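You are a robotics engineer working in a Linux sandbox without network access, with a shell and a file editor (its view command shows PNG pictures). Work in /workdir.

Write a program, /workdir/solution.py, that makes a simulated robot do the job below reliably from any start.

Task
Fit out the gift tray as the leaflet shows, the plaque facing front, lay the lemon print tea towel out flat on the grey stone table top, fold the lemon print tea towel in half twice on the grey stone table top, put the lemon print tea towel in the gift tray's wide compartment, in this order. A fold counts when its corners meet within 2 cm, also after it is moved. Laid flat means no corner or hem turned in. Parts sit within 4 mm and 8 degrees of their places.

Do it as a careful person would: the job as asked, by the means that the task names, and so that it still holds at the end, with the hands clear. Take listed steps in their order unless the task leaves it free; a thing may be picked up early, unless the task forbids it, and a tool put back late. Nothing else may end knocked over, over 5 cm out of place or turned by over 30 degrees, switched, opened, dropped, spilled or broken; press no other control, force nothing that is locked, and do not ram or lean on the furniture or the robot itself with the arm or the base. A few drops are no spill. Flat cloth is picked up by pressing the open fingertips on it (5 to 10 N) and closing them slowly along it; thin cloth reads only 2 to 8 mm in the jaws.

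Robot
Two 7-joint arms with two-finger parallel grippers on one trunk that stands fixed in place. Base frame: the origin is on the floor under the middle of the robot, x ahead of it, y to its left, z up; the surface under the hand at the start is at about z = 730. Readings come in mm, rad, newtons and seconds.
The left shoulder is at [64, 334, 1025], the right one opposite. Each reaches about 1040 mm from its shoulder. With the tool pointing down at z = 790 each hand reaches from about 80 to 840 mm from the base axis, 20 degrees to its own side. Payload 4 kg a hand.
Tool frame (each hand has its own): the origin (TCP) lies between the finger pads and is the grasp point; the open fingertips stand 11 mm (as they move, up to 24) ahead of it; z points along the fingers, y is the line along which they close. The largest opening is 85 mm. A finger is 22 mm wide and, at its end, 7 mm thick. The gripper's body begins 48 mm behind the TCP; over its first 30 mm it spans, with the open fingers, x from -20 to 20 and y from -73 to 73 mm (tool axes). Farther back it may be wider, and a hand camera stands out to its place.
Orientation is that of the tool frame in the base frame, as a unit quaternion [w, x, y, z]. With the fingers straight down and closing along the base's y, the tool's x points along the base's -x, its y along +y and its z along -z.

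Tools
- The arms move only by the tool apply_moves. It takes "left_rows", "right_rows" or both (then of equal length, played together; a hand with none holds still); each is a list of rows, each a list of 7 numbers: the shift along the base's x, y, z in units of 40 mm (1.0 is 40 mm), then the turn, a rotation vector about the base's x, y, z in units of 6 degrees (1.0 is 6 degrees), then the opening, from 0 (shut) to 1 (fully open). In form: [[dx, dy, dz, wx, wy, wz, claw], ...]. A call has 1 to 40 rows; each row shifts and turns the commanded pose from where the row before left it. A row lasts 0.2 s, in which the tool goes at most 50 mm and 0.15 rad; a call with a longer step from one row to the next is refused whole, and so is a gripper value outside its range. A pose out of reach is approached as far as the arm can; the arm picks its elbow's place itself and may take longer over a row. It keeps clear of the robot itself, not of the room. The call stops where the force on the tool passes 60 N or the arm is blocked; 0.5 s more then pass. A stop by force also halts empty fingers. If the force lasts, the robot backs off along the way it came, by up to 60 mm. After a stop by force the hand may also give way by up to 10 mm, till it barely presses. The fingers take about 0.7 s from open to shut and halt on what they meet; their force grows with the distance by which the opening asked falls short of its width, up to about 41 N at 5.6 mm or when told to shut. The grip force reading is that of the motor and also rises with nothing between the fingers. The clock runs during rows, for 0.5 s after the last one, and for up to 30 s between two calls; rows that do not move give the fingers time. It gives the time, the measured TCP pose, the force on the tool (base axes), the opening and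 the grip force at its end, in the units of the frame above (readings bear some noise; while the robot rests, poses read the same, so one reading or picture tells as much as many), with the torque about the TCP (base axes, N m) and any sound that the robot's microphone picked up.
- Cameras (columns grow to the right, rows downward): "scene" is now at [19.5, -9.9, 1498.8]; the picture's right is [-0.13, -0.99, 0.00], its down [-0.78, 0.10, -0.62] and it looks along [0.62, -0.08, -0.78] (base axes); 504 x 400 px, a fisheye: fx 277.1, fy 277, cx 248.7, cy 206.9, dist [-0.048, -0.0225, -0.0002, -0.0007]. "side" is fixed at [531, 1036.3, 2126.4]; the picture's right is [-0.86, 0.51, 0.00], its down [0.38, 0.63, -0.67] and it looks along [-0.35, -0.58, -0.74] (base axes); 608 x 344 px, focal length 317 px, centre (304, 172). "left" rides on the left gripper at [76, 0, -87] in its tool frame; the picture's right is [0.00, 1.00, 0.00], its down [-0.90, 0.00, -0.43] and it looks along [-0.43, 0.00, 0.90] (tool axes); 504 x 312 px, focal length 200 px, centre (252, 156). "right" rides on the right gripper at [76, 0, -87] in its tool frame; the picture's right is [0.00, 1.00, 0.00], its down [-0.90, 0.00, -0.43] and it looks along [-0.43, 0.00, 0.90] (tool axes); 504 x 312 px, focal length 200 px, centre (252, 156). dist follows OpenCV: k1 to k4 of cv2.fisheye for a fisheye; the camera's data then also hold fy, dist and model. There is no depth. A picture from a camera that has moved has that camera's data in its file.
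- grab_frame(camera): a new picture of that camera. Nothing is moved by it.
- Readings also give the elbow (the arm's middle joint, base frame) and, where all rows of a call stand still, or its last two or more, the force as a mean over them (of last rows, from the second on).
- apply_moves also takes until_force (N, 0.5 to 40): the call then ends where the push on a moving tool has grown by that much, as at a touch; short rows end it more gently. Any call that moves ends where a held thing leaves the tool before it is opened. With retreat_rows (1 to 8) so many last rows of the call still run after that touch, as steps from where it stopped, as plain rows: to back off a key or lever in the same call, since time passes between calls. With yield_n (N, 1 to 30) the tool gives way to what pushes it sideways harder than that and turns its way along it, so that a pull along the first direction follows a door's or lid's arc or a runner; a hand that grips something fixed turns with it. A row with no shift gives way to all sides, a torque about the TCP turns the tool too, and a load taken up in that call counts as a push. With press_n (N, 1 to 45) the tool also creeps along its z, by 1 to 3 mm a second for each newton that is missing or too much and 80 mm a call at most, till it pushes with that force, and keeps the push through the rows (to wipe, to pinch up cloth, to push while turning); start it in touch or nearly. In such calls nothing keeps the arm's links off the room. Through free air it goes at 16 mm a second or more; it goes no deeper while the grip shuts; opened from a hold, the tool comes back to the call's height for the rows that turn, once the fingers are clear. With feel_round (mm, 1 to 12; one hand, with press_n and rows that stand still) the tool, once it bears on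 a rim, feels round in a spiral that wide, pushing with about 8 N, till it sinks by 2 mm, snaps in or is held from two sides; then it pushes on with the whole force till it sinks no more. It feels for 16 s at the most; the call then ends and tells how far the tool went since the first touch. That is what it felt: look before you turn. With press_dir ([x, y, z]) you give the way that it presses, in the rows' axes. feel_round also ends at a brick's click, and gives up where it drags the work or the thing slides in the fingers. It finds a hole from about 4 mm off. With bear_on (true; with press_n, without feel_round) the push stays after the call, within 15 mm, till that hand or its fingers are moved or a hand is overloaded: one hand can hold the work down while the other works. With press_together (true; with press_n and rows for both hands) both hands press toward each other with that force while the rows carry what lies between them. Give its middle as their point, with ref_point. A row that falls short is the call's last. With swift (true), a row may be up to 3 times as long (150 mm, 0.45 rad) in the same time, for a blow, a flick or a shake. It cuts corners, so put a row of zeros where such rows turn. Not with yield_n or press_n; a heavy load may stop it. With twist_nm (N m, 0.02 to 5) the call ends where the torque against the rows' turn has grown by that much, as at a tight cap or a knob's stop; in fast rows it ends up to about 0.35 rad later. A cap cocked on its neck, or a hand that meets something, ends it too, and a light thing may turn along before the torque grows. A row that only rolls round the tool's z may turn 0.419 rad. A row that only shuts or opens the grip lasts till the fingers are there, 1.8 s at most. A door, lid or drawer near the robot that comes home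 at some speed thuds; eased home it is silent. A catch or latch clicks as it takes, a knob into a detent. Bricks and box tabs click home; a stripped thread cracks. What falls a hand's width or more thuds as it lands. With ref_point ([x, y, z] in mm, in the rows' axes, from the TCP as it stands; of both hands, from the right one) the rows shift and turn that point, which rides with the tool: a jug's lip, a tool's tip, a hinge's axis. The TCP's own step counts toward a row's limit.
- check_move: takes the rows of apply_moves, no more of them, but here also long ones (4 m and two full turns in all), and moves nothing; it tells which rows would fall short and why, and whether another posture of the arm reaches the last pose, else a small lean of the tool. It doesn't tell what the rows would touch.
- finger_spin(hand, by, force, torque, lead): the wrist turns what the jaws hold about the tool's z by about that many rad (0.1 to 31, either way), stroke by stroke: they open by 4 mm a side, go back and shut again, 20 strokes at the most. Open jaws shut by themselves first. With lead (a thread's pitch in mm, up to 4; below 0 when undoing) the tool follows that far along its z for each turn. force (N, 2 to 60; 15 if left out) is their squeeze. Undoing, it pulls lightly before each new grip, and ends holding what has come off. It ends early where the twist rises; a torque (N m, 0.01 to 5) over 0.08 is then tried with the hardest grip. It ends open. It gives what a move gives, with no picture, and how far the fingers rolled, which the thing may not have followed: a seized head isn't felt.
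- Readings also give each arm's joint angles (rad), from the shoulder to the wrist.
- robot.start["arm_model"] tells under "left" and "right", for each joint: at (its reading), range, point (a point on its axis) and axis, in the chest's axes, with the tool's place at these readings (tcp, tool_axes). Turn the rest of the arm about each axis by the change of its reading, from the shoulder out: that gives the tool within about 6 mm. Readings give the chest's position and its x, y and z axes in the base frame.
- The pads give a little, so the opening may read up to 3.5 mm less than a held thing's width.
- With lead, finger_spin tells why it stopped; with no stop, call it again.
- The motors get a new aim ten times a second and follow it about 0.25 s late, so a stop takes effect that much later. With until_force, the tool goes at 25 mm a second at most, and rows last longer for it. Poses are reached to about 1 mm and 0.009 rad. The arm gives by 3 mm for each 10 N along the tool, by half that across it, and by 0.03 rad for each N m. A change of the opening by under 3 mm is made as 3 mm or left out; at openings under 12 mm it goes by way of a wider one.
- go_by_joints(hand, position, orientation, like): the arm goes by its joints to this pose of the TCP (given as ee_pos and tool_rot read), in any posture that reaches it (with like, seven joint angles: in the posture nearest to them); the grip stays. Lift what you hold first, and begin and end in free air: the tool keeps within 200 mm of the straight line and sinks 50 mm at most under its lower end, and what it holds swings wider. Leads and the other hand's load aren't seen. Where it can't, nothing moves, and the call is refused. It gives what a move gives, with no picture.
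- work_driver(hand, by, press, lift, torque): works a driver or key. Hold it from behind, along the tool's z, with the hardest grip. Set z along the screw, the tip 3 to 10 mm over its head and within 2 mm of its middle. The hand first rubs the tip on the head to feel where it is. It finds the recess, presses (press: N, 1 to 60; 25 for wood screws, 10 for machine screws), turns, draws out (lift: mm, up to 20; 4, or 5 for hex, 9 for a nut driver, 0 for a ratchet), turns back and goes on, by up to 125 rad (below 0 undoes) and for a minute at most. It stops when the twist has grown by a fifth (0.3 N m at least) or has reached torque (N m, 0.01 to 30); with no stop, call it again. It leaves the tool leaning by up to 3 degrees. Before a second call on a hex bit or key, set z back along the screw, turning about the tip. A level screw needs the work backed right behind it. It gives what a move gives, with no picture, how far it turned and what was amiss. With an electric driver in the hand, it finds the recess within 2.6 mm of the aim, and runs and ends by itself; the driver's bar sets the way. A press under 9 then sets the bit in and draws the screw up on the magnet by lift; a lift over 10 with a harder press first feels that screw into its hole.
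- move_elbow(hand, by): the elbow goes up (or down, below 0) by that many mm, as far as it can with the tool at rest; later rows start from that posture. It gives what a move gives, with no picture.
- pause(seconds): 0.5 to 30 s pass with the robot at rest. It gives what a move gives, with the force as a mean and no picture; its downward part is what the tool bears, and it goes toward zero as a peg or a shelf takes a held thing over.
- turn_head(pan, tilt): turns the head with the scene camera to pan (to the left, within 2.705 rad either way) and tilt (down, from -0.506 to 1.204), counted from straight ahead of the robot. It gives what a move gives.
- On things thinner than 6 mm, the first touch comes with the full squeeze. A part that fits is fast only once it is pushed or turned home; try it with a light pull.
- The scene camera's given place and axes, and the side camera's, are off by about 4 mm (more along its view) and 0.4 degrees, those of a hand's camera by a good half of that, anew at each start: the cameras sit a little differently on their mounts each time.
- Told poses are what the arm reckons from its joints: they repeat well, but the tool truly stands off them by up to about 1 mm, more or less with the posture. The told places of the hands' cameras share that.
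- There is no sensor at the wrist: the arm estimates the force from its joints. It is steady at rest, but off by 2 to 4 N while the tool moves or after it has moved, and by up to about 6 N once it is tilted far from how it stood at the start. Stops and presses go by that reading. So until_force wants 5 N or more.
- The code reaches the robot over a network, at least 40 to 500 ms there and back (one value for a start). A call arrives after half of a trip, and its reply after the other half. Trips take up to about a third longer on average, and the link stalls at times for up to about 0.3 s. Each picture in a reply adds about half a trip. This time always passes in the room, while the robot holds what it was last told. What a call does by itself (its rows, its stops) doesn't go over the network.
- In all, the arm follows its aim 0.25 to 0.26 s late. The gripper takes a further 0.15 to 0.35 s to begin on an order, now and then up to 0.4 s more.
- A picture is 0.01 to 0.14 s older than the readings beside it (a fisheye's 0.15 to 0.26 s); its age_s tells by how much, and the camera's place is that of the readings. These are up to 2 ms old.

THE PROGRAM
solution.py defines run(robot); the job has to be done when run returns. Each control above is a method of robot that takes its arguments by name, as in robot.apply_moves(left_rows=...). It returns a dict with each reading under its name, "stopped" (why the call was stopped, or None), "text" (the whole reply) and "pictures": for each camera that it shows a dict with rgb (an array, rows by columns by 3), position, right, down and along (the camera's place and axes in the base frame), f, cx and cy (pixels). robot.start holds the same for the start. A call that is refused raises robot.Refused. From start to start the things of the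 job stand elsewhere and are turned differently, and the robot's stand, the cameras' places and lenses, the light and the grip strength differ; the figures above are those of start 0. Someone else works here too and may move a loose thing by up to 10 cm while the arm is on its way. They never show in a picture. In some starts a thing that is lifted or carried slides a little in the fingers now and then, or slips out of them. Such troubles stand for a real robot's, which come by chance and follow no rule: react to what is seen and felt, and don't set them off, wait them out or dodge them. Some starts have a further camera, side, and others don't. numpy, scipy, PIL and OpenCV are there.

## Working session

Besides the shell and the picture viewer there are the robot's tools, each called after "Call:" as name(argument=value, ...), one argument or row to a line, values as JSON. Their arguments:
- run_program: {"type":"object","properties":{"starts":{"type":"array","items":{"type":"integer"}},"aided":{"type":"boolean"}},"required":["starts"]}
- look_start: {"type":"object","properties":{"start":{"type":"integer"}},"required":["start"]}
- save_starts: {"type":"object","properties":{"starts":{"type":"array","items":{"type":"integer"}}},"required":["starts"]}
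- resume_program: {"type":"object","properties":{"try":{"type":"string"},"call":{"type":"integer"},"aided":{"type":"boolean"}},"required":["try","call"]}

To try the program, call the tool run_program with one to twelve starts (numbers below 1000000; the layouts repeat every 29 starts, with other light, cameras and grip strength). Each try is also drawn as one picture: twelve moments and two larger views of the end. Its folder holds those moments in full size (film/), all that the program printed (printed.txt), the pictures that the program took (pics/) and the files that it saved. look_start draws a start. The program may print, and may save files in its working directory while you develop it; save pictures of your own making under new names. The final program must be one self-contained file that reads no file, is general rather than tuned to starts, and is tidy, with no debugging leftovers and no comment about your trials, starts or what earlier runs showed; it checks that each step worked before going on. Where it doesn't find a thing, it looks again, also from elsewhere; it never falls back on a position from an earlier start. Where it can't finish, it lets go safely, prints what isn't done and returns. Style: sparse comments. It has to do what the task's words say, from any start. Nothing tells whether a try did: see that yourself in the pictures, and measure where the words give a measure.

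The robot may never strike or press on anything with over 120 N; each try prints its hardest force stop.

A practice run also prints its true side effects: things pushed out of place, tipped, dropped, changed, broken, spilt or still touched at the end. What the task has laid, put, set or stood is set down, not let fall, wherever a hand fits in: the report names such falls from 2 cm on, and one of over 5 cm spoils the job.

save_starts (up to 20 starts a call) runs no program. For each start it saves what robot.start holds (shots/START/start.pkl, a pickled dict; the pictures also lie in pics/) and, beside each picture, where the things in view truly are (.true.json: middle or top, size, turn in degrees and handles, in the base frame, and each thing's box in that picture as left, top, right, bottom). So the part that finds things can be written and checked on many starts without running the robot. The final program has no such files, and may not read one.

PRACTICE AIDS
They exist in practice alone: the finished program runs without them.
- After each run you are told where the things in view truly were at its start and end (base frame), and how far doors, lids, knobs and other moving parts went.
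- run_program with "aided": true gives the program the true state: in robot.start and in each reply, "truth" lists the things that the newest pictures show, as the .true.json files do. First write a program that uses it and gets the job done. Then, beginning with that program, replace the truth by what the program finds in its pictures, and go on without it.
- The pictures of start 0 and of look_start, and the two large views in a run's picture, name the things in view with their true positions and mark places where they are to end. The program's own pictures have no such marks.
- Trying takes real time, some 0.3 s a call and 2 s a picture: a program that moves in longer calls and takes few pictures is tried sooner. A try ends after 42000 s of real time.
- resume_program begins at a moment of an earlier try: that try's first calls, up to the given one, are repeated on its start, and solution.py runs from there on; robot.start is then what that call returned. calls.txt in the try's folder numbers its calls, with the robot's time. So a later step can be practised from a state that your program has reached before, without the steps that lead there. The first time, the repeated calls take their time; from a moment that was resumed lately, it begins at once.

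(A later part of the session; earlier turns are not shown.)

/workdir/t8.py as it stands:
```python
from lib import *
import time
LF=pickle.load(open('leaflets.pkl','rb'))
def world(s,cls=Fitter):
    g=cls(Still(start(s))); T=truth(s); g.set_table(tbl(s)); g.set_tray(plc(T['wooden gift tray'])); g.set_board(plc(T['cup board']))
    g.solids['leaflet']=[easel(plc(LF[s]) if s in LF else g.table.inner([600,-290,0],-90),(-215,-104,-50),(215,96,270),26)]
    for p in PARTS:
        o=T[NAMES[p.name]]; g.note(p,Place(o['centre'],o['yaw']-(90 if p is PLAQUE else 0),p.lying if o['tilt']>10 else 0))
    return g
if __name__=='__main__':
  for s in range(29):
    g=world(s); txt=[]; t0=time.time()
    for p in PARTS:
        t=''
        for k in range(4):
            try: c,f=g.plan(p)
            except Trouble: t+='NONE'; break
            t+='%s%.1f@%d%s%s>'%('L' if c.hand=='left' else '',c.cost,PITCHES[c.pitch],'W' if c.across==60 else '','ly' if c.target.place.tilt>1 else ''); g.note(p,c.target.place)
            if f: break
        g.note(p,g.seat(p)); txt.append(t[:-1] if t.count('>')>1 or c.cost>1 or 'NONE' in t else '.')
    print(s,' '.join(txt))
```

```bash
cd /workdir && ls && wc -l src/*.py && cat build.py && cat t15.py
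```

```text
base0.py
build.py
cl.py
cm.py
dev.py
ed.py
exp_head.py
exp_towel.py
exp_tray.py
fake.py
iktest.py
jt.py
keep
leaflets.pkl
lg.py
lg2.py
lib.py
lt.py
mont.py
old
out.txt
pics
pv.py
runs
shots
show.py
sim
solution.py
src
src_bak014
src_bak021
start0
summ.py
summ.txt
sv.py
t1.py
t10.py
t11.py
t12.py
t13.py
t14.py
t15.py
t16.py
t2.py
t3.py
t4.py
t5.py
t6.py
t7.py
t8.py
t9.py
tr.sh
truth.py
tv.py
v
x1.py
x2.py
x3.py
x4.py
   158 src/a_rig.py
    35 src/b_cam.py
   159 src/c_arm.py
   145 src/d_motion.py
   139 src/e_see.py
    94 src/f_fit.py
   203 src/g_scene.py
   232 src/h_parts.py
   225 src/i_fitter.py
    54 src/s_slide.py
   162 src/t_cloth.py
   351 src/u_towel.py
    84 src/v_fold.py
  2041 total
"""build.py EXP [RUN CALL]: solution.py from src + dev wrappers; embeds the state of RUN at CALL for a resume"""
import sys,glob,pickle,base64
txt=''.join(open(f).read() for f in sorted(glob.glob('src/[a-y]_*.py')))
state=None
if len(sys.argv)>2:
    from t8 import *
    run,call=sys.argv[2],int(sys.argv[3]); s=int(run.split('start')[1].split('_')[0]); Lg=pickle.load(open(f'runs/{run}/log.pkl','rb'))[:call]
    state=next((e[2]['state'] for e in Lg[::-1] if 'state' in e[2]),None)
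    if state is None:
        g=world(s%29); f=lambda p:(p.origin.tolist(),p.yaw); _,F=replay(run,Seer); o=[o for o in F if o[0]=='right'][-4]; prep(g,o)
        state=dict(table=f(g.table),tray=f(g.tray),board=f(g.board),leaflet=f(plc(LF[s%29])),mount=[0]*6,grey={'right':g.grey['right'].tolist()})
    st=start(s%29); state['start']={k:st[k] for k in ('arm_model','chest position','left_joint angles','right_joint angles')}; state['s']=s
txt+='\nSTATE=%r\n'%(state,)
open('solution.py','w').write(txt+''.join(open(f).read() for f in ('exp_head.py','exp_tray.py','exp_towel.py',sys.argv[1])))
from t8 import *
import sys
class G(Folder):
    def park(s,*a): pass
    def travel(s,h,p,R,*a): s.log.append('%s%.0f'%(h[0],np.degrees(np.arccos(-R[2,2]))))
    def touch(s,*a): return True
    def release(s,h): pass
    def pinch(s,poses,*a,**k): s.log.append('P%.1f/%.0f'%(max(s.arm[h].strain(*p) for h,p in poses.items()),s.apart(poses))); return 5
    def carry(s,ways,*a):
        po=s.posed(ways); s.log.append('c%.1f l%.0f t%.0f sw%.0f'%(s.way_cost(ways),max(np.degrees(np.arccos(-R[2,2])) for h in po for p,R in po[h]),max(abs(wrap(y-s.arm[h].azimuth(p))) for h in ways for p,y in ways[h]),ways['left'][-1][1]-ways['left'][0][1]))
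    def let_go(s,*a): pass
class C:
    def __init__(s,pl,a,b): s.q=pl.out(np.array([[-a,-b,0],[a,-b,0],[a,b,0],[-a,b,0]])/2)
    def quad(s): return s.q
    def rim(s,p,i): return p
for s in range(29):
    g=world(s,G); g.log=[]
    try:
        for p in PARTS: g.note(p,g.seat(p))
        home=g.board; goal=g.table.inner([625,g.table.into(home.origin)[1],0],-90); [g.set_board(g.slide('board',g.board,goal,*BOARD_HANDLE)) for k in range(3) if norm(g.board.origin-goal.origin)>1]; g.choose_bed()
        g.first_fold(C(g.bed,SHORT,LONG)); g.second_fold(C(g.fold_place(),SHORT,LONG/2))
        t=g.serving_place(); e=g.slide('tray',g.tray,t,*max(TRAY_HANDLES,key=lambda h:g.table.into(g.tray.out(h[0]))[1])); g.log.append('%d/%d'%(norm(e.origin-g.tray.origin),norm(t.origin-g.tray.origin))); g.set_tray(t)
        for p in PARTS: g.note(p,g.seat(p))
        g.put_in_tray(C(g.fold_place(),SHORT/2,LONG/2))
    except Trouble as e: g.log.append(str(e))
    print(s,round(wrap(g.tray.yaw-g.table.yaw)),g.table.into(g.bed.origin)[:2].round().astype(int).tolist(),int(g.run_out),*g.log)
```

```bash
cd /workdir && cat src/s_slide.py src/v_fold.py
```

```text
TIP = 23.0
BOARD_HANDLE = ((60, -98, BOARD_TOP + 2), 90)
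TRAY_HANDLES = [((-146, 0, 16), 90), ((0, 134, 16), 0), ((0, -134, 16), 0)]


class Slider(Fitter):
    """Slides the empty board out of the way and the tray within reach of both hands, and both back again."""

    def slide(self, name, start, goal, point, yaw):
        """Slides a thing by a handle to the goal, or half of the way where that is easier; gives its new place."""
        options = []
        for side, pitch, share in grid_of((0, 180), range(-30, 31, 10), (1, 0.5)):
            stops = [Place(start.origin + t * (goal.origin - start.origin), start.yaw + t * wrap(goal.yaw - start.yaw))
                     for t in np.linspace(0, share, 4)]
            R = tool(yaw + side, pitch)
            way = [(stop.out(point + 11 * abs(R[2, 0]) * UP - TIP * R[:, 2]), stop.R @ R) for stop in stops]
            for h in HANDS:
                cost = self.cost(h, *way[0], 50, (name,), (0, 80)) + max(self.arm[h].strain(*pose) for pose in way) ** 4
                cost += self.cost(h, *way[-1], 50, set(self.solids) - {"room", "leaflet"}, (0, 80))
                options.append((cost + (pitch / 30) ** 2 - 4 * share, h, way, stops[-1]))
        cost, h, way, end = min(options, key=lambda option: option[0])
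        if cost == np.inf:
            raise Trouble(f"the {name} cannot be reached")
        self.park(other(h), 30)
        self.travel(h, way[0][0] + 32 * UP, way[0][1], self.floor() + 130, 56)
        if not self.touch(h, way[0][0], 10):
            self.grip(h, 0)
        held = 3 < self.width(h) < 40
        if held:
            self.move({h: way[1:]}, step=18, swing=3)
        self.release(h)
        self.park(h, 30)
        return end if held else start

    def shift_board(self, goal):
        for attempt in range(5):
            self.set_board(self.board_in(self.gaze(self.board.origin)) or self.board)
            if norm(self.board.origin - goal.origin) < 25 and abs(wrap(self.board.yaw - goal.yaw)) < 12:
                return
            self.set_board(self.slide("board", self.board, goal, *BOARD_HANDLE))
        raise Trouble("the board does not slide")

    def shift_tray(self, goal):
        for attempt in range(4):
            self.find_tray()
            for part in PARTS:
                self.note(part, self.seat(part))
            if norm(self.tray.origin - goal.origin) < 20 and abs(wrap(self.tray.yaw - goal.yaw)) < 10:
                return
            handle = max(TRAY_HANDLES, key=lambda handle: self.table.into(self.tray.out(handle[0]))[1])
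            self.set_tray(self.slide("tray", self.tray, goal, *handle))
        raise Trouble("the tray does not slide")


class Folder(Spreader):
    """Folds the spread towel: lifted along its middle line, the halves hang evenly and are laid down together."""

    def moving(self, tips, yaws, swing, lay, path):
        """The ways of both hands from their pinches up, round by the swing, and along a path (ahead, height) in a frame."""
        line, middle = tips["left"] - tips["right"], (tips["left"] + tips["right"]) / 2
        top = lay.out([path[0][0], 0, path[0][1]])
        stops = [(at(middle, middle[2] + rise * (top[2] - middle[2])), 0) for rise in (0.05, 0.95, 1)]
        count = int(max(norm(top - stops[-1][0]) / 16, abs(swing) / 4, 3))
        stops += [(at(middle + t * (top - middle), top[2]), t * swing) for t in np.sin(np.linspace(0, np.pi / 2, count)) ** 2]
        stops += [(lay.out([ahead, 0, height]), swing) for ahead, height in path[:1] * 8 + path]
        return {h: [(centre + SIDE[h] * turn(UP, turned) @ line / 2, yaws[h] + turned) for centre, turned in stops] for h in HANDS}

    def best_move(self, pairs, lays, opening):
        """The easiest of these pairs of tips and lays (frame, path), as the tips, the hands' yaws and their ways."""
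        best = (np.inf,)
        for tips in (dict(zip(HANDS, pair)) for pair in pairs):
            ridge = heading(tips["left"] - tips["right"])
            for sides in ((180, 180), (0, 0), (0, 180), (180, 0)):
                yaws = dict(zip(HANDS, ridge + np.array(sides)))
                for rank, (lay, path) in enumerate(lays):
                    swing = wrap(lay.yaw + 90 - ridge)
                    ways = self.moving(tips, yaws, swing if len(pairs) == 1 else wrap(2 * swing) / 2, lay, path)
                    twist = max(abs(wrap(yaw - self.arm[h].azimuth(p))) for h in HANDS for p, yaw in ways[h])
                    cost = sum(self.pinch_cost(h, tips[h], yaws[h], opening)[0] for h in HANDS) + rank / 20 + (twist / 140) ** 8
                    if cost < best[0]:
                        cost += self.way_cost({h: way[:1] + way[::-3] for h, way in ways.items()})
                        best = min(best, (cost, tips, yaws, ways), key=lambda option: option[0])
        if best[0] == np.inf:
            raise Trouble("the hands do not reach the towel together")
        return best[1:]

    def fold(self, cloth, ends, places, half, opening, inset):
        """Folds along the line between two points of the outline and lays the halves down at one of these places."""
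        inward, hang, start = unit(ends[1] - ends[0]), half - opening / 2, -half / 2 - 80
        pair = [cloth.rim(end, way) + inset * way for end, way in zip(ends, (inward, -inward))]
        path = [(start, hang + 55)] + self.drape(start, hang - half / 2, hang)
        tips, yaws, ways = self.best_move([pair, pair[::-1]], [(place, path) for place in places], opening)
        if self.pinch({h: self.pinch_cost(h, tips[h], yaws[h], opening)[1] for h in HANDS[::-1]}, opening, force=8) < 1.5:
            self.let_go(HANDS, opening, dict.fromkeys(HANDS, 0))
            return False
        self.carry(ways, 24)
        self.let_go(HANDS, 26)
        return True

    def fold_place(self):
        """Where the folded towel is to lie: in front of the robot as far as the table allows."""
        return self.table.inner([240, np.clip(self.table.into([480, 60, 0])[1], 100, 450), 0])

    def first_fold(self, cloth, opening=50.0):
        a, b, c, d = cloth.quad()
        ahead = self.table.into([480, 0, 0])[1]
        places = [self.table.inner([240, np.clip(ahead + shift, 60, 425 + yaw / 3), 0], yaw) for shift in (0, 50, -50) for yaw in (-90, 90)]
        return self.fold(cloth, ((a + d) / 2, (b + c) / 2), places, LONG / 2, opening, 17)

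    def second_fold(self, cloth, opening=60.0):
        a, b, c, d = cloth.quad()
        return self.fold(cloth, ((a + b) / 2, (c + d) / 2), [self.fold_place()], SHORT / 2, opening, 22)

    def serving_place(self):
        """Where the tray stands next to the folded towel."""
        reach = self.table.into(self.tray.out(grid_of((-150, 150), (-138, 138), (0,))))[:, 1].max()
        shift = self.table.into(self.fold_place().origin)[1] - LONG / 4 - 50 - reach
        return Place(self.tray.origin + shift * self.table.R[:, 1], self.tray.yaw)

    def move_pack(self, cloth, places, path, opening=62.0, outside=6.0, roll=4.0, sliding=1):
        """Pinches the pack at both ends of its last fold and drapes it."""
        a, b, c, d = cloth.quad()
        inward, along = unit(a + d - b - c), unit(c - b)
        rims = {"left": cloth.rim(c - 22 * along, inward), "right": cloth.rim(b + 22 * along, inward)}
        depth, hang = opening / 2 * (1 + sliding) - outside, SHORT / 2 - opening + outside
        _, yaws, ways = self.best_move([[rims[h] + depth * inward for h in HANDS]], [(place, path(hang)) for place in places], opening)
        Rs = {h: turn(left_of(-inward), roll) @ tool(yaws[h]) for h in HANDS[::-1]}
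        slides = {h: -sliding * opening / 2 * np.sign(R[:, 1] @ inward) for h, R in Rs.items()}
        self.pinch({h: (rims[h] + (opening / 2 - outside) * inward - TIP * R[:, 2], R) for h, R in Rs.items()}, opening, slides)
        self.carry(ways, 24)
        self.let_go(HANDS, opening, slides)

    def put_in_tray(self, cloth, **how):
        places = [self.tray.inner([-46, 0, TRAY_FLOOR], yaw) for yaw in (0, 180)]
        path = lambda hang: [(-125, hang + 85), (-118, hang + 38), (-96, hang + 16)] + self.drape(-90, hang - SHORT / 4, hang)[1:]
        self.move_pack(cloth, places, path, **how)
```

```bash
cd /workdir && cat src/u_towel.py
```

```text
PINCH = 46.0
SKEW = 26.0
DOWN = [0, 0, -1]
SIDE = {"left": 1, "right": -1}


def aside(tip, neighbour):
    """The lean that takes a hand away from the other one where they work close together."""
    line = at(neighbour - tip, 0)
    return np.cross(unit(line), UP) * np.radians(np.clip((180 - norm(line)) / 4, 0, 20))


def farthest(way):
    return lambda cloth: cloth.nook(cloth.outline @ way)


class Hold:
    """A way to pinch the towel at a tip: the inner finger stays, the outer one draws the tip toward it."""

    def __init__(self, nook, way, cost, pose, yaw, point, opening):
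        self.nook, self.cost, self.pose, self.yaw, self.opening = nook, cost, pose, yaw, opening
        closing = direction(yaw + 90)
        self.slide = opening / 2 * np.clip(2 * closing @ nook.inward, -1, 1)
        self.grasp = point + self.slide * closing
        self.inset = (self.grasp - nook.tip) @ way
        self.quarter = -90 if closing @ nook.inward > 0 else 90


class Clother(Slider):
    """Pinches, carries and lays down cloth."""

    bed = None
    opening, smooth, unslide = PINCH, 4, 1

    def choose_bed(self):
        """The strip of table where the spread towel has room, also to be drawn along, and both hands reach it best."""
        a, b = np.meshgrid(np.arange(-260, 261, 10.0), np.linspace(-LONG / 2, LONG / 2, 13), indexing="ij")
        best = (-np.inf,)
        for v in np.arange(-100, 321, 10.0):
            place = self.table.inner([240, v, 0])
            room = self.room(place.out(np.stack([a, b, 0 * a + 2], -1)), ("tray", "board", "leaflet")).min(1)
            last = a[np.argmax((room < 8) | (a[:, 0] > 235)), 0]
            far = place.out([last, LONG / 2, 0]) - self.arm["left"].shoulder
            score = min(room[a[:, 0] < 170].min(), 50) + last / 7 - abs(place.origin[1]) / 20 - max(norm(far[:2]) - 740, 0) / 3
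            best = max(best, (score, place.inner([last / 2 - 115, 0, 0]), last / 2 + 115), key=lambda o: o[0])
        self.bed, self.run_out = best[1:]

    def wait(self, h):
        """Holds a hand up beside the bed, over the table."""
        spot = self.bed.out([60, SIDE[h] * 340, 300])
        self.travel(h, *self.holding(h, spot, self.arm[h].azimuth(spot)), self.floor() + 200, JAW)

    def cloth_seen(self, h, target, distance, yaws, whole=True):
        """Looks at the towel from above; from further places too if the whole is wanted and some is not clear."""
        sheet = Sheet(self.table, (-40, -340), (620, 640), 1.5)
        allowed = (self.room(sheet.points + 2 * UP) > 0) | (self.table.into(sheet.points)[..., 0] < 1)
        pics, cloth = [], None
        for attempt in range(4):
            pics.append(unburnt(self.look(h, target, distance, yaws)))
            try:
                cloth = Cloth(sheet, *sheet.draw(pics, 3), allowed)
            except Trouble:
                target = self.bed.out([0, 220 * (-1) ** attempt, 0])
                continue
            rim = near(cloth.mask, 4) & (cloth.depth < 6)
            hidden = rim & (~cloth.seen | (sheet.glare(cloth.colour) > 1.17) & (attempt == 0))
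            if hidden.sum() < 25 or not whole:
                break
            target = self.bed.into(sheet.points[blobs(hidden)[0]].mean(0))
            target = self.bed.out(np.clip(target, [-110, -220, 0], [210, 160, 0]))
        if cloth is None:
            raise Trouble("the towel is not found")
        return cloth

    def view_bed(self, target=None, distance=440.0):
        self.wait("left")
        return self.cloth_seen("right", self.bed.origin if target is None else target, distance, self.bed.yaw + np.array([0, -15, 15]))

    def holding(self, h, tip, yaw, lean=(0, 0, 0), level=False):
        """The pose with the fingertips at a point; level keeps both tips equally high."""
        R = joined(yaw, lean)
        p, R = self.arm[h].eased(tip, R, TIP, R[:, 1] if level else None, 50 if level else 76)
        if not level and tip[2] < self.floor() + 12:
            even = self.holding(h, tip, yaw, R[:, 1] * (R[:, 1] @ lean), True)
            if self.arm[h].strain(*even) < 0.8 and even[1][2, 0] > -0.5:
                return even
        low = p[2] + TIP * R[2, 2] - 11 * abs(R[2, 0]) - 7 * abs(R[2, 1]) - self.floor()
        return p + max(0, -low) * UP, R

    def tip(self, h):
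        p, R = self.aim[h]
        return p + TIP * R[:, 2]

    def yaw(self, h):
        return split(self.aim[h][1])[0]

    def pinch_cost(self, h, tip, yaw, opening=PINCH, lean=(0, 0, 0)):
        p, R = self.holding(h, at(tip, self.floor()), yaw, lean, True)
        if R[2, 0] < -0.5:
            return np.inf, (p, R)
        return self.cost(h, p, R, opening, room=15) + 3 * (1 + R[2, 2]), (p, R)

    def pinch(self, poses, opening=PINCH, slides=None, force=7.0):
        """Pinches the cloth under these poses, sliding along the jaws' line; gives the least thickness between the jaws."""
        tracks = {}
        for h, (p, R) in poses.items():
            self.travel(h, p + 28 * UP, R, self.floor() + 130, opening)
        for h, (p, R) in poses.items():
            self.touch(h, p - 14 * UP)
            p, shift = at(p, self.aim[h][0][2]), -slides[h] * unit(at(R[:, 1], 0)) if slides else 0
            rows = [(p + min(1.15 * t, 1) * shift, R, (1 - t) * opening / JAW) for t in np.linspace(0, 1, int(opening / 4.5) + 1)]
            tracks[h] = rows[:1] * 2 + rows + rows[-1:] * 2
        self.play(tracks, press_n=force, press_dir=DOWN)
        return min(self.width(h) for h in poses)

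    def let_go(self, hands, opening=PINCH, slides=None):
        """Opens at the table and lifts clear; with slides, it strokes the pinched ridges out as it opens."""
        even = [h for h in hands if slides and self.smooth and abs(self.aim[h][1][2, 1]) < 0.05]
        if even:
            rows = {h: [(self.aim[h][0] + slid * self.unslide * slides[h] * self.aim[h][1][:, 1], self.aim[h][1], t * opening / JAW)
                        for t, slid in zip((0, 0, 0, 0.33, 0.67, 1, 1, 1), (0, 0, 0, 0, 0.2, 0.5, 0.8, 1))] for h in even}
            self.play(rows, press_n=self.smooth, press_dir=DOWN)
        if len(even) < len(hands):
            self.grip([h for h in hands if h not in even], opening, rows=2)
        self.move({h: [(self.aim[h][0] + rise * UP, None) for rise in (15, 90)] for h in hands}, step=25)

    def posed(self, ways):
        if len(ways) == 1:
            return {h: [self.holding(h, *stop) for stop in way] for h, way in ways.items()}
        return {h: [self.holding(h, tip, yaw, aside(tip, far)) for (tip, yaw), (far, _) in zip(ways[h], ways[other(h)])]
                for h in HANDS}

    def carry(self, ways, step=30.0, **options):
        """Moves fingertips that hold cloth through lists of (point, yaw)."""
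        stopped = self.move(self.posed(ways), step=step, **options)
        if min(self.width(h) for h in ways) < 0.4:
            raise Slipped("the towel slips out of the fingers")
        if stopped and not options:
            raise Trouble("the arms do not get through with the towel: " + stopped)
        return stopped

    def way_cost(self, ways):
        poses = self.posed(ways)
        cost = max(self.cost(h, p, R, 10, room=15) + 1 + R[2, 2] for h in ways for p, R in poses[h])
        if len(ways) > 1 and cost < np.inf:
            gap = min(self.apart(dict(zip(ways, pair))) for pair in zip(*poses.values()))
            cost += np.inf if gap < 25 else max(0, 1 - gap / 60)
        return cost

    def swing(self, h, p, yaw, q, wanted):
        """The turn from one yaw at p toward another at q that the wrist can make."""
        here, there = self.arm[h].azimuth(p), self.arm[h].azimuth(q)
        return np.clip(wrap(wanted - there), -140, 140) - wrap(yaw - here) + there - here

    def drape(self, start, end, hang):
        """(ahead, height) for fingertips that draw what hangs under them over the table till it lies."""
        drag = end - start - hang
        if drag < 0:
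            return [(start + 5, hang + 22), (start + 55, hang - 22), (end, 60 - drag)]
        return [(start + 5, hang + 22), (start + 0.8 * drag + 8, hang - 22), (end - 0.5 * hang, 0.48 * hang),
                (end - 40, 32), (end - 12, 14), (end, 5)]

    def put_down(self):
        """Sets down on the bed whatever cloth a hand still holds."""
        for h in HANDS:
            self.aim[h] = self.pose(h)
        holding = [h for h in HANDS if 0.4 < self.width(h) < 20]
        for h in HANDS:
            if h not in holding:
                self.wait(h)
        if holding:
            span = min(norm(self.tip("left") - self.tip("right")), 300) if len(holding) > 1 else 160
            spots = {h: self.bed.out([-30, SIDE[h] * span / 2, 30]) for h in holding}
            self.move(self.posed({h: [(at(spot, z), self.arm[h].azimuth(spot)) for z in (max(self.tip(h)[2], spot[2] + 150), spot[2])]
                                  for h, spot in spots.items()}), step=30)
            self.let_go(holding)


class Spreader(Clother):
    """Spreads the towel."""

    def holds(self, h, cloth, nook, way, opening=None, margin=2.0):
        """The ways for a hand to pinch at a tip, the best first; the jaws close between this hem's way and the diagonal."""
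        opening, found = opening or self.opening, []
        inward = np.sign(np.cross(way, nook.inward)[2])
        for off in (0, -13, 13, -26, 26, 45, 64, -45, -64, 90):
            closing = heading(way) + inward * (SKEW + off)
            point = cloth.room_for(nook, direction(closing), opening, margin)
            for yaw in (closing + 90, closing - 90) if point is not None else ():
                cost, pose = self.pinch_cost(h, point, yaw, opening)
                hold = Hold(nook, way, cost + abs(off) / 30 + norm(point - nook.tip) / 40, pose, yaw, point, opening)
                first = wrap(yaw - self.arm[h].azimuth(point))
                hold.cost += (first / 140) ** 4 + 1.5 * (hold.quarter * SIDE[h] < 0)
                found.append(hold)
        return sorted((hold for hold in found if hold.cost < np.inf), key=lambda hold: hold.cost)

    def take(self, h, hold, force=7.0):
        """Pinches; where the jaws hold too little it lets go again. Tells whether they hold."""
        if self.pinch({h: hold.pose}, hold.opening, {h: hold.slide}, force) >= 1.5:
            return True
        self.let_go([h], hold.opening)
        return False

    def take_seen(self, h, target, choose, distance=320.0, yaws=None):
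        """Looks, chooses a tip and pinches it, while the other hand may hold the towel."""
        misses = 0
        for attempt in range(4):
            self.solids["arm"] = [spheres(*self.arm[other(h)].balls(*self.pose(other(h)), 10))]
            try:
                cloth = self.cloth_seen(h, target, distance, yaws, whole=False)
                nook = choose(cloth)
                hem = max((nook.onward, nook.back), key=lambda way: way @ (self.tip(other(h)) - nook.tip))
                holds = self.holds(h, cloth, nook, hem, self.opening + 7 * misses, 2 + 3 * misses)
            finally:
                del self.solids["arm"]
            if cloth.sheet.sample(ndimage.binary_erosion(cloth.seen, iterations=8), nook.tip) > 0.5:
                if not holds:
                    break
                if self.take(h, holds[0], 7 + 2 * (misses > 0)):
                    return holds[0]
                misses += 1
            target, distance, yaws = nook.tip + 30 * nook.inward, 320.0, None
        raise Trouble("no hold on a corner of the towel")

    def first_hold(self, cloth):
        """A corner if one shows, else a point of the outline far from the middle of the heap."""
        far = np.linalg.norm(cloth.outline - cloth.middle, axis=1)
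        nooks = cloth.tips + [cloth.nook_at(k) for k in np.flatnonzero(abs(cloth.bend) < 25)[::12]]
        worths = [far[nook.index] / 60 + 2 * cloth.hemmed[nook.index] + 4 * nook.true for nook in nooks]
        found = [(hold.cost - worths[k], hold) for k in np.argsort(worths)[::-1][:6] for way in (nooks[k].onward, nooks[k].back)
                 for hold in self.holds("right", cloth, nooks[k], way, *(() if nooks[k].true else (56, 5)))[:1]]
        if not found:
            raise Trouble("no hold on the towel")
        return min(found, key=lambda o: o[0])[1]

    def trail(self, hold, height):
        """Hangs the towel from the right hand and draws it to the right; gives the way to its lowest point."""
        a, b = self.bed.out([-60, 195, 0]), self.bed.out([50, -205, 0])
        p, yaw = self.tip("right"), hold.yaw
        swing = self.swing("right", p, yaw, b, heading(a - b) + hold.quarter)
        way = [(p, 260, 0), *[(a, 570, 0.5)] * 5, (a, 520, 0.5), (a + 0.3 * (b - a), 450, 0.6), (b, height, 1)]
        self.carry({"right": [(at(q, self.floor() + z), yaw + t * swing) for q, z, t in way]}, 36)
        return unit(a - b)

    def abreast(self, sense, span, path, holds):
        """The ways of both hands along a path over the bed, away from the robot (sense 1) or toward it."""
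        ways = {}
        for h, hold in holds.items():
            points = [self.bed.out([sense * ahead, SIDE[h] * span / 2, height]) for ahead, height in path]
            wanted = self.bed.yaw - SIDE[h] * (90 + sense * SKEW) + hold.quarter
            middle = self.arm[h].azimuth(self.bed.out([0, SIDE[h] * span / 2, 0]))
            turned = [middle + wrap(wanted - middle) - self.arm[h].azimuth(p) for p in points]
            ways[h] = [(p, self.arm[h].azimuth(p) + np.clip(t, -135, 135)) for p, t in zip(points, turned)]
        return ways

    def rising(self, starts, tops):
        """The ways from the pinches up to the hang; the hands never come farther apart than at either end."""
        ways = {}
        for h in HANDS:
            (p, yaw), (q, wanted) = starts[h], tops[h][0]
            swing = self.swing(h, p, yaw, q, wanted)
            ways[h] = [(at(p + t * (q - p), p[2] + rise * (q[2] - p[2])), yaw + t * swing)
                       for t, rise in ((0, 0.15), (0.3, 0.5), (0.65, 0.75), (0.92, 0.87), (0.98, 0.94), (1, 1))]
        return ways

    def lay(self, holds, length, hang, sense, end):
        """Lifts the towel by both holds, draws it taut between them and lays it down."""
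        whole = length - sum(hold.inset for hold in holds.values())
        span, top = min(norm(at(self.tip("left") - self.tip("right"), 0)), whole), [(10 - self.run_out, hang + 50)]
        self.carry(self.rising({h: (self.tip(h), self.yaw(h)) for h in HANDS}, self.abreast(sense, span, top, holds)))
        if self.carry(self.abreast(sense, whole + 4, top * 3, holds), 10, until_force=7):
            span = norm(self.tip("left") - self.tip("right")) - 5
        else:
            span = whole + 2
        self.carry(self.abreast(sense, span, self.drape(top[0][0], end, hang), holds))

    def open_up(self, cloth):
        """From a heap. The lowest point of the hanging towel is a corner, and hung from that, the opposite one is.
        Laid down by those two, the towel shows the others."""
        hold = self.first_hold(cloth)
        if not self.take("right", hold):
            return
        if not hold.nook.true:
            way = self.trail(hold, 170)
            self.carry({"right": [(at(self.tip("right"), self.floor() + 45), self.yaw("right"))]})
            self.let_go(["right"], 60)
            hold = self.take_seen("right", self.bed.out([-10, 30, 0]), farthest(way))
        way = self.trail(hold, 220)
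        holds = {"left": self.take_seen("left", self.bed.out([-35, 90, 0]), farthest(way)), "right": hold}
        for hold in holds.values():
            hold.inset = (hold.grasp - hold.nook.tip) @ hold.nook.inward
        self.lay(holds, np.hypot(LONG, SHORT), 255, -1, self.run_out - 50)
        inset, holds["left"].inset = holds["left"].inset, 0.8 * holds["left"].inset
        holds["right"] = self.next_corner(-0.5)
        if norm(holds["right"].nook.tip - self.tip("left")) + inset < (LONG + SHORT) / 2 - 15:
            self.lay(holds, SHORT, LONG - 25, -1, self.run_out - 40)
            holds["right"] = self.next_corner(0.6)
        self.shake_out(holds, 1)

    def next_corner(self, leftward):
        self.let_go(["right"], 60)
        choose = lambda cloth: cloth.best_tip(self.bed.into(cloth.outline) @ [1, leftward, 0])
        return self.take_seen("right", self.bed.out([30, 0, 0]), choose, 420, self.bed.yaw + np.array([0, 15, 30, 60]))

    def shake_out(self, holds, sense):
        self.lay(holds, LONG, SHORT - 25, sense, max(self.run_out - 70 - 12 * sense, SHORT / 2 - 35))
        self.let_go(HANDS, self.opening, {h: hold.slide for h, hold in holds.items()})

    def plans(self, cloth):
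        """The ways to hang the towel from a long hem and lay it down anew, the best first."""
        found = []
        for side in cloth.sides():
            line = unit(side.last.tip - side.first.tip) @ self.bed.R[:, 1]
            if abs(line) < 0.6 or side.length < SHORT + 40:
                continue
            sense = int(np.sign(line))
            ends = [(side.last, side.last.back), (side.first, side.first.onward)][::sense]
            options = [self.holds(h, cloth, *end) for h, end in zip(HANDS, ends)]
            if all(options):
                holds = {h: option[0] for h, option in zip(HANDS, options)}
                cost = sum(hold.cost for hold in holds.values()) / 4 - 6 * side.corners - min(side.length, LONG) / 30
                cost += sum(max(cloth.blunt(nook), 3) for nook, _ in ends if nook.true) / 3
                if self.apart({h: holds[h].pose for h in HANDS}) > 30:
                    found.append((cost, holds, sense))
        return sorted(found, key=lambda plan: plan[0])

    def lay_anew(self, holds, sense):
        if not self.take("right", holds["right"]):
            return
        if not self.take("left", holds["left"]):
            nook = holds["left"].nook
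            nearest = lambda cloth: cloth.nook(-cloth.outline @ nook.inward - np.linalg.norm(cloth.outline - nook.tip, axis=1) / 2)
            holds["left"] = self.take_seen("left", nook.tip + 50 * nook.inward, nearest)
        self.shake_out(holds, sense)

    def spread(self, tries=12):
        for attempt in range(tries):
            cloth = self.view_bed()
            if cloth.lies_flat():
                return cloth
            try:
                plans = self.plans(cloth)
                if plans:
                    self.lay_anew(*plans[0][1:])
                else:
                    self.open_up(cloth)
            except Trouble:
                self.put_down()
        raise Trouble("the towel does not come to lie flat")
```

```bash
cd /workdir && cat src/a_rig.py src/b_cam.py src/c_arm.py
```

```text
from contextlib import suppress

import numpy as np
import cv2
from scipy import ndimage
from scipy.optimize import least_squares, minimize
from scipy.spatial.transform import Rotation

HANDS = ("left", "right")
JAW = 85.0
CAMERA_AT = np.array([76.0, 0.0, -87.0])
UP = np.array([0.0, 0.0, 1.0])


class Trouble(Exception):
    pass


class Slipped(Trouble):
    pass


class Lost(Trouble):
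    pass


def other(h):
    return HANDS[h == "left"]


def unit(v):
    v = np.asarray(v, float)
    return v / np.maximum(np.linalg.norm(v, axis=-1, keepdims=True), 1e-9)


def norm(v):
    return float(np.linalg.norm(v))


def wrap(a):
    return (a + 180.0) % 360.0 - 180.0


def heading(v):
    return float(np.degrees(np.arctan2(v[1], v[0])))


def direction(yaw):
    return np.array([np.cos(np.radians(yaw)), np.sin(np.radians(yaw)), 0.0])


def at(p, z):
    return np.array([p[0], p[1], z], float)


def turn(axis, degrees):
    return Rotation.from_rotvec(unit(axis) * np.radians(degrees)).as_matrix()


def rotvec(R):
    return Rotation.from_matrix(R).as_rotvec()


def tool(yaw, pitch=0.0, roll=0.0):
    """Fingers down, camera side toward yaw; pitch swings the fingertips toward the camera side."""
    down = np.diag([1.0, -1.0, -1.0])
    return turn(UP, yaw) @ turn([0, 1, 0], -pitch) @ turn([1, 0, 0], roll) @ down


class Rig:
    """The robot, with its newest readings and the poses that were last commanded."""

    def __init__(self, robot):
        self.robot = robot
        self.now = dict(robot.start)
        self.aim = {h: self.pose(h) for h in HANDS}
        self.claw = {h: float(np.clip(self.width(h) / JAW, 0, 1)) for h in HANDS}

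    def call(self, name, **args):
        reply = getattr(self.robot, name)(**args)
        self.now.update(reply)
        self.reply = reply
        return reply

    def pos(self, h):
        return np.array(self.now[h + "_ee_pos"], float)

    def rot(self, h):
        w, x, y, z = self.now[h + "_tool_rot"]
        return Rotation.from_quat([x, y, z, w]).as_matrix()

    def pose(self, h):
        return self.pos(h), self.rot(h)

    def width(self, h):
        return float(self.now[h + "_gripper_width"])

    def force(self, h):
        return np.array(self.now[h + "_contact_force"], float)

    def joints(self, h):
        return np.array(self.now[h + "_joint angles"], float)

    def play(self, tracks, **options):
        """Plays equally long lists of (position, rotation, claw), one entry a row."""
        n = len(next(iter(tracks.values())))
        for i in range(0, n, 40):
            rows = {}
            for h, track in tracks.items():
                p0, R0 = self.aim[h]
                rows[h + "_rows"] = []
                for p, R, claw in track[i:i + 40]:
                    row = [*((p - p0) / 40), *(np.degrees(rotvec(R @ R0.T)) / 6), np.clip(claw, 0, 1)]
                    rows[h + "_rows"].append([round(float(v), 5) for v in row])
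                    p0, R0 = p, R
                self.aim[h], self.claw[h] = (p0, R0), claw
            reply = self.call("apply_moves", **rows, **options)
            stopped, short = reply["stopped"], "out of reach" in reply["text"]
            if short and not all(self.there(h, *self.aim[h], 10, 5) for h in tracks):
                stopped = stopped or "out of reach"
            if stopped or short or "press_n" in options:
                for h in tracks:
                    self.aim[h] = self.pose(h)
            if stopped and "left the tool" in stopped:
                raise Slipped("a thing slips out of the fingers")
            if stopped:
                return stopped
        return None

    def move(self, goals, step=45.0, swing=8.0, **options):
        """Moves one or both hands through equally many waypoints (position, rotation[, claw])."""
        tracks = {h: [] for h in goals}
        last = {h: (*self.aim[h], self.claw[h]) for h in goals}
        for k in range(len(next(iter(goals.values())))):
            legs, n = {}, 1
            for h, way in goals.items():
                p0, R0, c0 = last[h]
                p = p0 if way[k][0] is None else np.asarray(way[k][0], float)
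                R = R0 if way[k][1] is None else way[k][1]
                c = way[k][2] if len(way[k]) > 2 else c0
                w = rotvec(R @ R0.T)
                n = max(n, int(np.ceil(norm(p - p0) / step)), int(np.ceil(np.degrees(norm(w)) / swing)))
                legs[h], last[h] = (p0, R0, p, w, c), (p, R, c)
            for h, (p0, R0, p, w, c) in legs.items():
                for t in np.arange(1, n + 1) / n:
                    tracks[h].append((p0 + t * (p - p0), Rotation.from_rotvec(t * w).as_matrix() @ R0, c))
        return self.play(tracks, **options)

    def go(self, h, p=None, R=None, claw=None, **options):
        return self.move({h: [(p, R, self.claw[h] if claw is None else claw)]}, **options)

    def grip(self, hands, opening, rows=1, **options):
        hands = [hands] if isinstance(hands, str) else hands
        return self.play({h: [(*self.aim[h], c) for c in np.linspace(self.claw[h], opening / JAW, rows + 1)[1:]]
                          for h in hands}, **options)

    def frame(self, camera):
        return self.call("grab_frame", camera=camera)["pictures"][camera]


def project(pic, points):
    """Pixels of base-frame points; far outside the picture for those behind the camera."""
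    d = np.asarray(points, float) - pic["position"]
    x, y, z = d @ pic["right"], d @ pic["down"], d @ pic["along"]
    if pic.get("model") == "fisheye":
        r = np.hypot(x, y) + 1e-9
        t = np.arctan2(r, z)
        k = pic["dist"]
        s = t * (1 + k[0] * t ** 2 + k[1] * t ** 4 + k[2] * t ** 6 + k[3] * t ** 8) / r
        seen = t < 1.05
    else:
        s = 1 / np.maximum(z, 1e-3)
        seen = z > 5
    uv = np.stack([pic["cx"] + pic["f"] * s * x, pic["cy"] + pic.get("fy", pic["f"]) * s * y], -1) - 0.5
    return np.where(seen[..., None], uv, -1e4)


def rays(pic, uv):
    uv = np.asarray(uv, float) + 0.5
    x, y = (uv[..., 0] - pic["cx"]) / pic["f"], (uv[..., 1] - pic["cy"]) / pic.get("fy", pic["f"])
    if pic.get("model") == "fisheye":
        r = np.hypot(x, y) + 1e-9
        k, t = pic["dist"], r
        for _ in range(12):
            t = np.minimum(r / (1 + k[0] * t ** 2 + k[1] * t ** 4 + k[2] * t ** 6 + k[3] * t ** 8), 1.4)
        x, y = x * np.tan(t) / r, y * np.tan(t) / r
    return x[..., None] * pic["right"] + y[..., None] * pic["down"] + pic["along"]


def on_level(pic, uv, z):
    """Where the rays through these pixels meet the level z."""
    d = rays(pic, uv)
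    return pic["position"] + d * ((z - pic["position"][2]) / np.minimum(d[..., 2], -1e-3))[..., None]


UPPER_ARM, FOREARM, HAND_LENGTH = 421.0, 314.0, 310.0


class Place:
    """A frame: an origin, a heading, and how far its z is tilted toward that heading."""

    def __init__(self, origin, yaw, tilt=0.0, R=None):
        self.origin = np.array(origin, float)
        self.R = Rotation.from_euler("ZY", [yaw, tilt], degrees=True).as_matrix() if R is None else R
        self.yaw = float(wrap(heading(self.R[:, 1]) - 90))
        self.tilt = float(np.degrees(np.arccos(np.clip(self.R[2, 2], -1, 1))))

    def inner(self, point, yaw=0.0):
        return Place(self.out(point), self.yaw + yaw)

    def moved(self, change):
        """Shifted along and turned about the base's axes (mm, degrees)."""
        return Place(self.origin + change[:3], 0, R=cv2.Rodrigues(np.radians(change[3:]))[0] @ self.R)

    def out(self, points):
        return np.asarray(points, float) @ self.R.T + self.origin

    def into(self, points):
        return (np.asarray(points, float) - self.origin) @ self.R


def box(place, low, high):
    """Signed distance to a box given in a frame."""
    middle, half = (np.add(low, high)) / 2, (np.subtract(high, low)) / 2

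    def distance(points):
        d = np.abs(place.into(points) - middle) - half
        return np.linalg.norm(np.maximum(d, 0), axis=-1) + np.minimum(d.max(-1), 0)
    return distance


def easel(place, low, high, lean):
    """A box whose face toward -y leans back."""
    block, normal = box(place, low, high), turn([1, 0, 0], -lean) @ [0, -1, 0]
    return lambda points: np.maximum(block(points), (place.into(points) - [0, low[1], 0]) @ normal)


def post(foot, radius, height):
    """Signed distance to an upright cylinder."""
    def distance(points):
        d = points - foot
        d = np.stack([np.hypot(d[..., 0], d[..., 1]) - radius, d[..., 2] - height], -1)
        return np.linalg.norm(np.maximum(d, 0), axis=-1) + np.minimum(d.max(-1), 0)
    return distance


def spheres(middles, radii):
    """Signed distance to a set of spheres."""
    return lambda points: (np.linalg.norm(points[..., None, :] - middles, axis=-1) - radii).min(-1)


def tip_ahead(opening):
    return 11 + 13.5 * np.sqrt(max(1 - (opening / JAW) ** 2.2, 0))


def hand_balls(opening):
    """Spheres (x, y, z, radius) that cover a hand, in its tool frame."""
    w, tip = opening / 2, tip_ahead(opening)
    half = [(x, w + 3.5, tip - z, 3.5) for x in (-7.5, 0, 7.5) for z in (3.5, 11, 19)]
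    half += [(x, w + 7, tip - 30, 7) for x in (-6, 6)] + [(x, w + 10, tip - 45, 12) for x in (-7, 7)]
    knuckle = 52 + opening * 0.11
    half += [(x, (w + 10 + knuckle) / 2, tip - 60, 12) for x in (-8, 8)]
    half += [(x, y, z, 12) for x in (-8, 8) for y in (knuckle, 30) for z in (-60, -78)] + [(58, 26, -160, 20)]
    balls = half + [(x, -y, z, r) for x, y, z, r in half]
    balls += [(0, 0, -66, 18), (0, 0, -105, 39), (0, 0, -135, 40), (78, 0, -100, 22), (55, 0, -115, 18)]
    return np.array(balls + [(0, 0, z, 48) for z in (-170, -205, -240, -275, -310)])


def split(R):
    """The yaw of the camera side and the lean, as a level rotation vector."""
    axis = np.cross(-UP, R[:, 2])
    lean = unit(axis) * np.arctan2(norm(axis), -R[2, 2])
    return heading(Rotation.from_rotvec(-lean).apply(R[:, 0])), lean


def joined(yaw, lean):
    return Rotation.from_rotvec(lean).as_matrix() @ tool(yaw)


class Arm:
    """What one arm can reach with its elbow up."""

    def __init__(self, hand, start):
        points = np.array(start["arm_model"][hand]["point"]) + start["chest position"]
        self.hand, self.shoulder = hand, at(points[0], points[1][2])

    def azimuth(self, p):
        return heading(p - self.shoulder)

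    def elbow(self, wrist):
        line = wrist - self.shoulder
        d = np.clip(np.linalg.norm(line, axis=-1, keepdims=True), 120, UPPER_ARM + FOREARM - 0.1)
        along = (d * d + UPPER_ARM ** 2 - FOREARM ** 2) / (2 * d)
        line = unit(line)
        return self.shoulder + along * line + np.sqrt(UPPER_ARM ** 2 - along ** 2) * unit(UP - line * line[..., 2:])

    def strain(self, p, R):
        """0 for an easy pose; from 1 on, a joint is too near its end. Takes arrays of poses too."""
        angle = lambda a, b: np.degrees(np.arccos(np.clip((a * b).sum(-1), -1, 1)))
        wrist = p - HAND_LENGTH * R[..., 2]
        out = wrist - self.shoulder
        fore, side = unit(wrist - self.elbow(wrist)), unit(np.cross(UP, out))
        hinge = unit(np.cross(fore, R[..., 2]) + 0.1 * side)
        hinge = hinge * np.where((hinge * side).sum(-1, keepdims=True) > 0, 1, -1)
        d, radius = np.linalg.norm(out, axis=-1), np.linalg.norm(out[..., :2], axis=-1)
        return np.max([0 * d, (d - 685) / 35, (315 - d) / 45, (220 - radius) / 70, (angle(fore, R[..., 2]) - 95) / 14,
                       (angle(-hinge, R[..., 1]) - 135) / 28, (angle(hinge, side) - 55) / 35], axis=0)

    def balls(self, p, R, opening):
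        hand = hand_balls(opening)
        wrist = p - HAND_LENGTH * R[:, 2]
        elbow = self.elbow(wrist)
        links = np.vstack([np.linspace(wrist, elbow, 6)[1:], np.linspace(elbow, self.shoulder, 7)[1:]])
        return np.vstack([hand[:, :3] @ R.T + p, links]), np.r_[hand[:, 3], np.full(len(links), 55.0)]

    def eased(self, point, R, ahead=0.0, axis=None, most=76):
        """The pose that puts a point this far ahead of the TCP in its place, leant from R no more than is needed."""
        axis = direction(self.azimuth(point) - 90) if axis is None else axis
        leans = np.arange(-most, most + 1, 2.0)
        Rs = Rotation.from_rotvec(np.radians(leans)[:, None] * axis).as_matrix() @ R
        ps = point - ahead * Rs[..., 2]
        k = np.argmin(np.maximum(self.strain(ps, Rs), 0.5) + np.abs(leans) / 2000)
        return ps[k], Rs[k]

    def bend(self, p, R):
        """Above 0 where the hand is bent down from the forearm."""
        wrist = p - HAND_LENGTH * R[:, 2]
        return np.cross(unit(wrist - self.elbow(wrist)), R[:, 2]) @ direction(self.azimuth(wrist) + 90)

    def between(self, a, b):
        """Poses between a and b that keep the wrist off the shoulder, and its joints off their ends."""
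        ends = []
        for p, R in (a, b):
            wrist = p - HAND_LENGTH * R[:, 2]
            yaw, lean = split(turn(UP, -self.azimuth(wrist)) @ R)
            ends.append(np.r_[wrist[:2] - self.shoulder[:2], p[2], lean[:2], yaw, min(norm((wrist - self.shoulder)[:2]), 360)])
        poses = self.through(ends)
        if len({self.bend(*pose) > 0 for pose in [a, b] + poses}) > 1:
            upright = np.array([1, 1, 1, 0, 1, 1, 1])
            poses = self.through([ends[0], ends[0] * upright, ends[1] * upright, ends[1]])
        return poses

    def through(self, states):
        """Poses through states of wrist x and y, height, sideways and forward lean, yaw, and least radius of the wrist."""
        poses = []
        for a, b in zip(states, states[1:]):
            n = int(max(norm((b - a)[:3]) / 10, norm((b - a)[3:5]) / 0.03, abs(b - a)[5] / 2)) + 1
            for x, y, z, sideways, forward, yaw, least in np.linspace(a, b, n, endpoint=False):
                R = turn(UP, heading((x, y))) @ joined(yaw, (sideways, forward, 0))
                wrist = self.shoulder + unit((x, y, 0)) * max(np.hypot(x, y), least)
                poses.append((at(wrist + HAND_LENGTH * R[:, 2], z), R))
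        return poses[1:]
```

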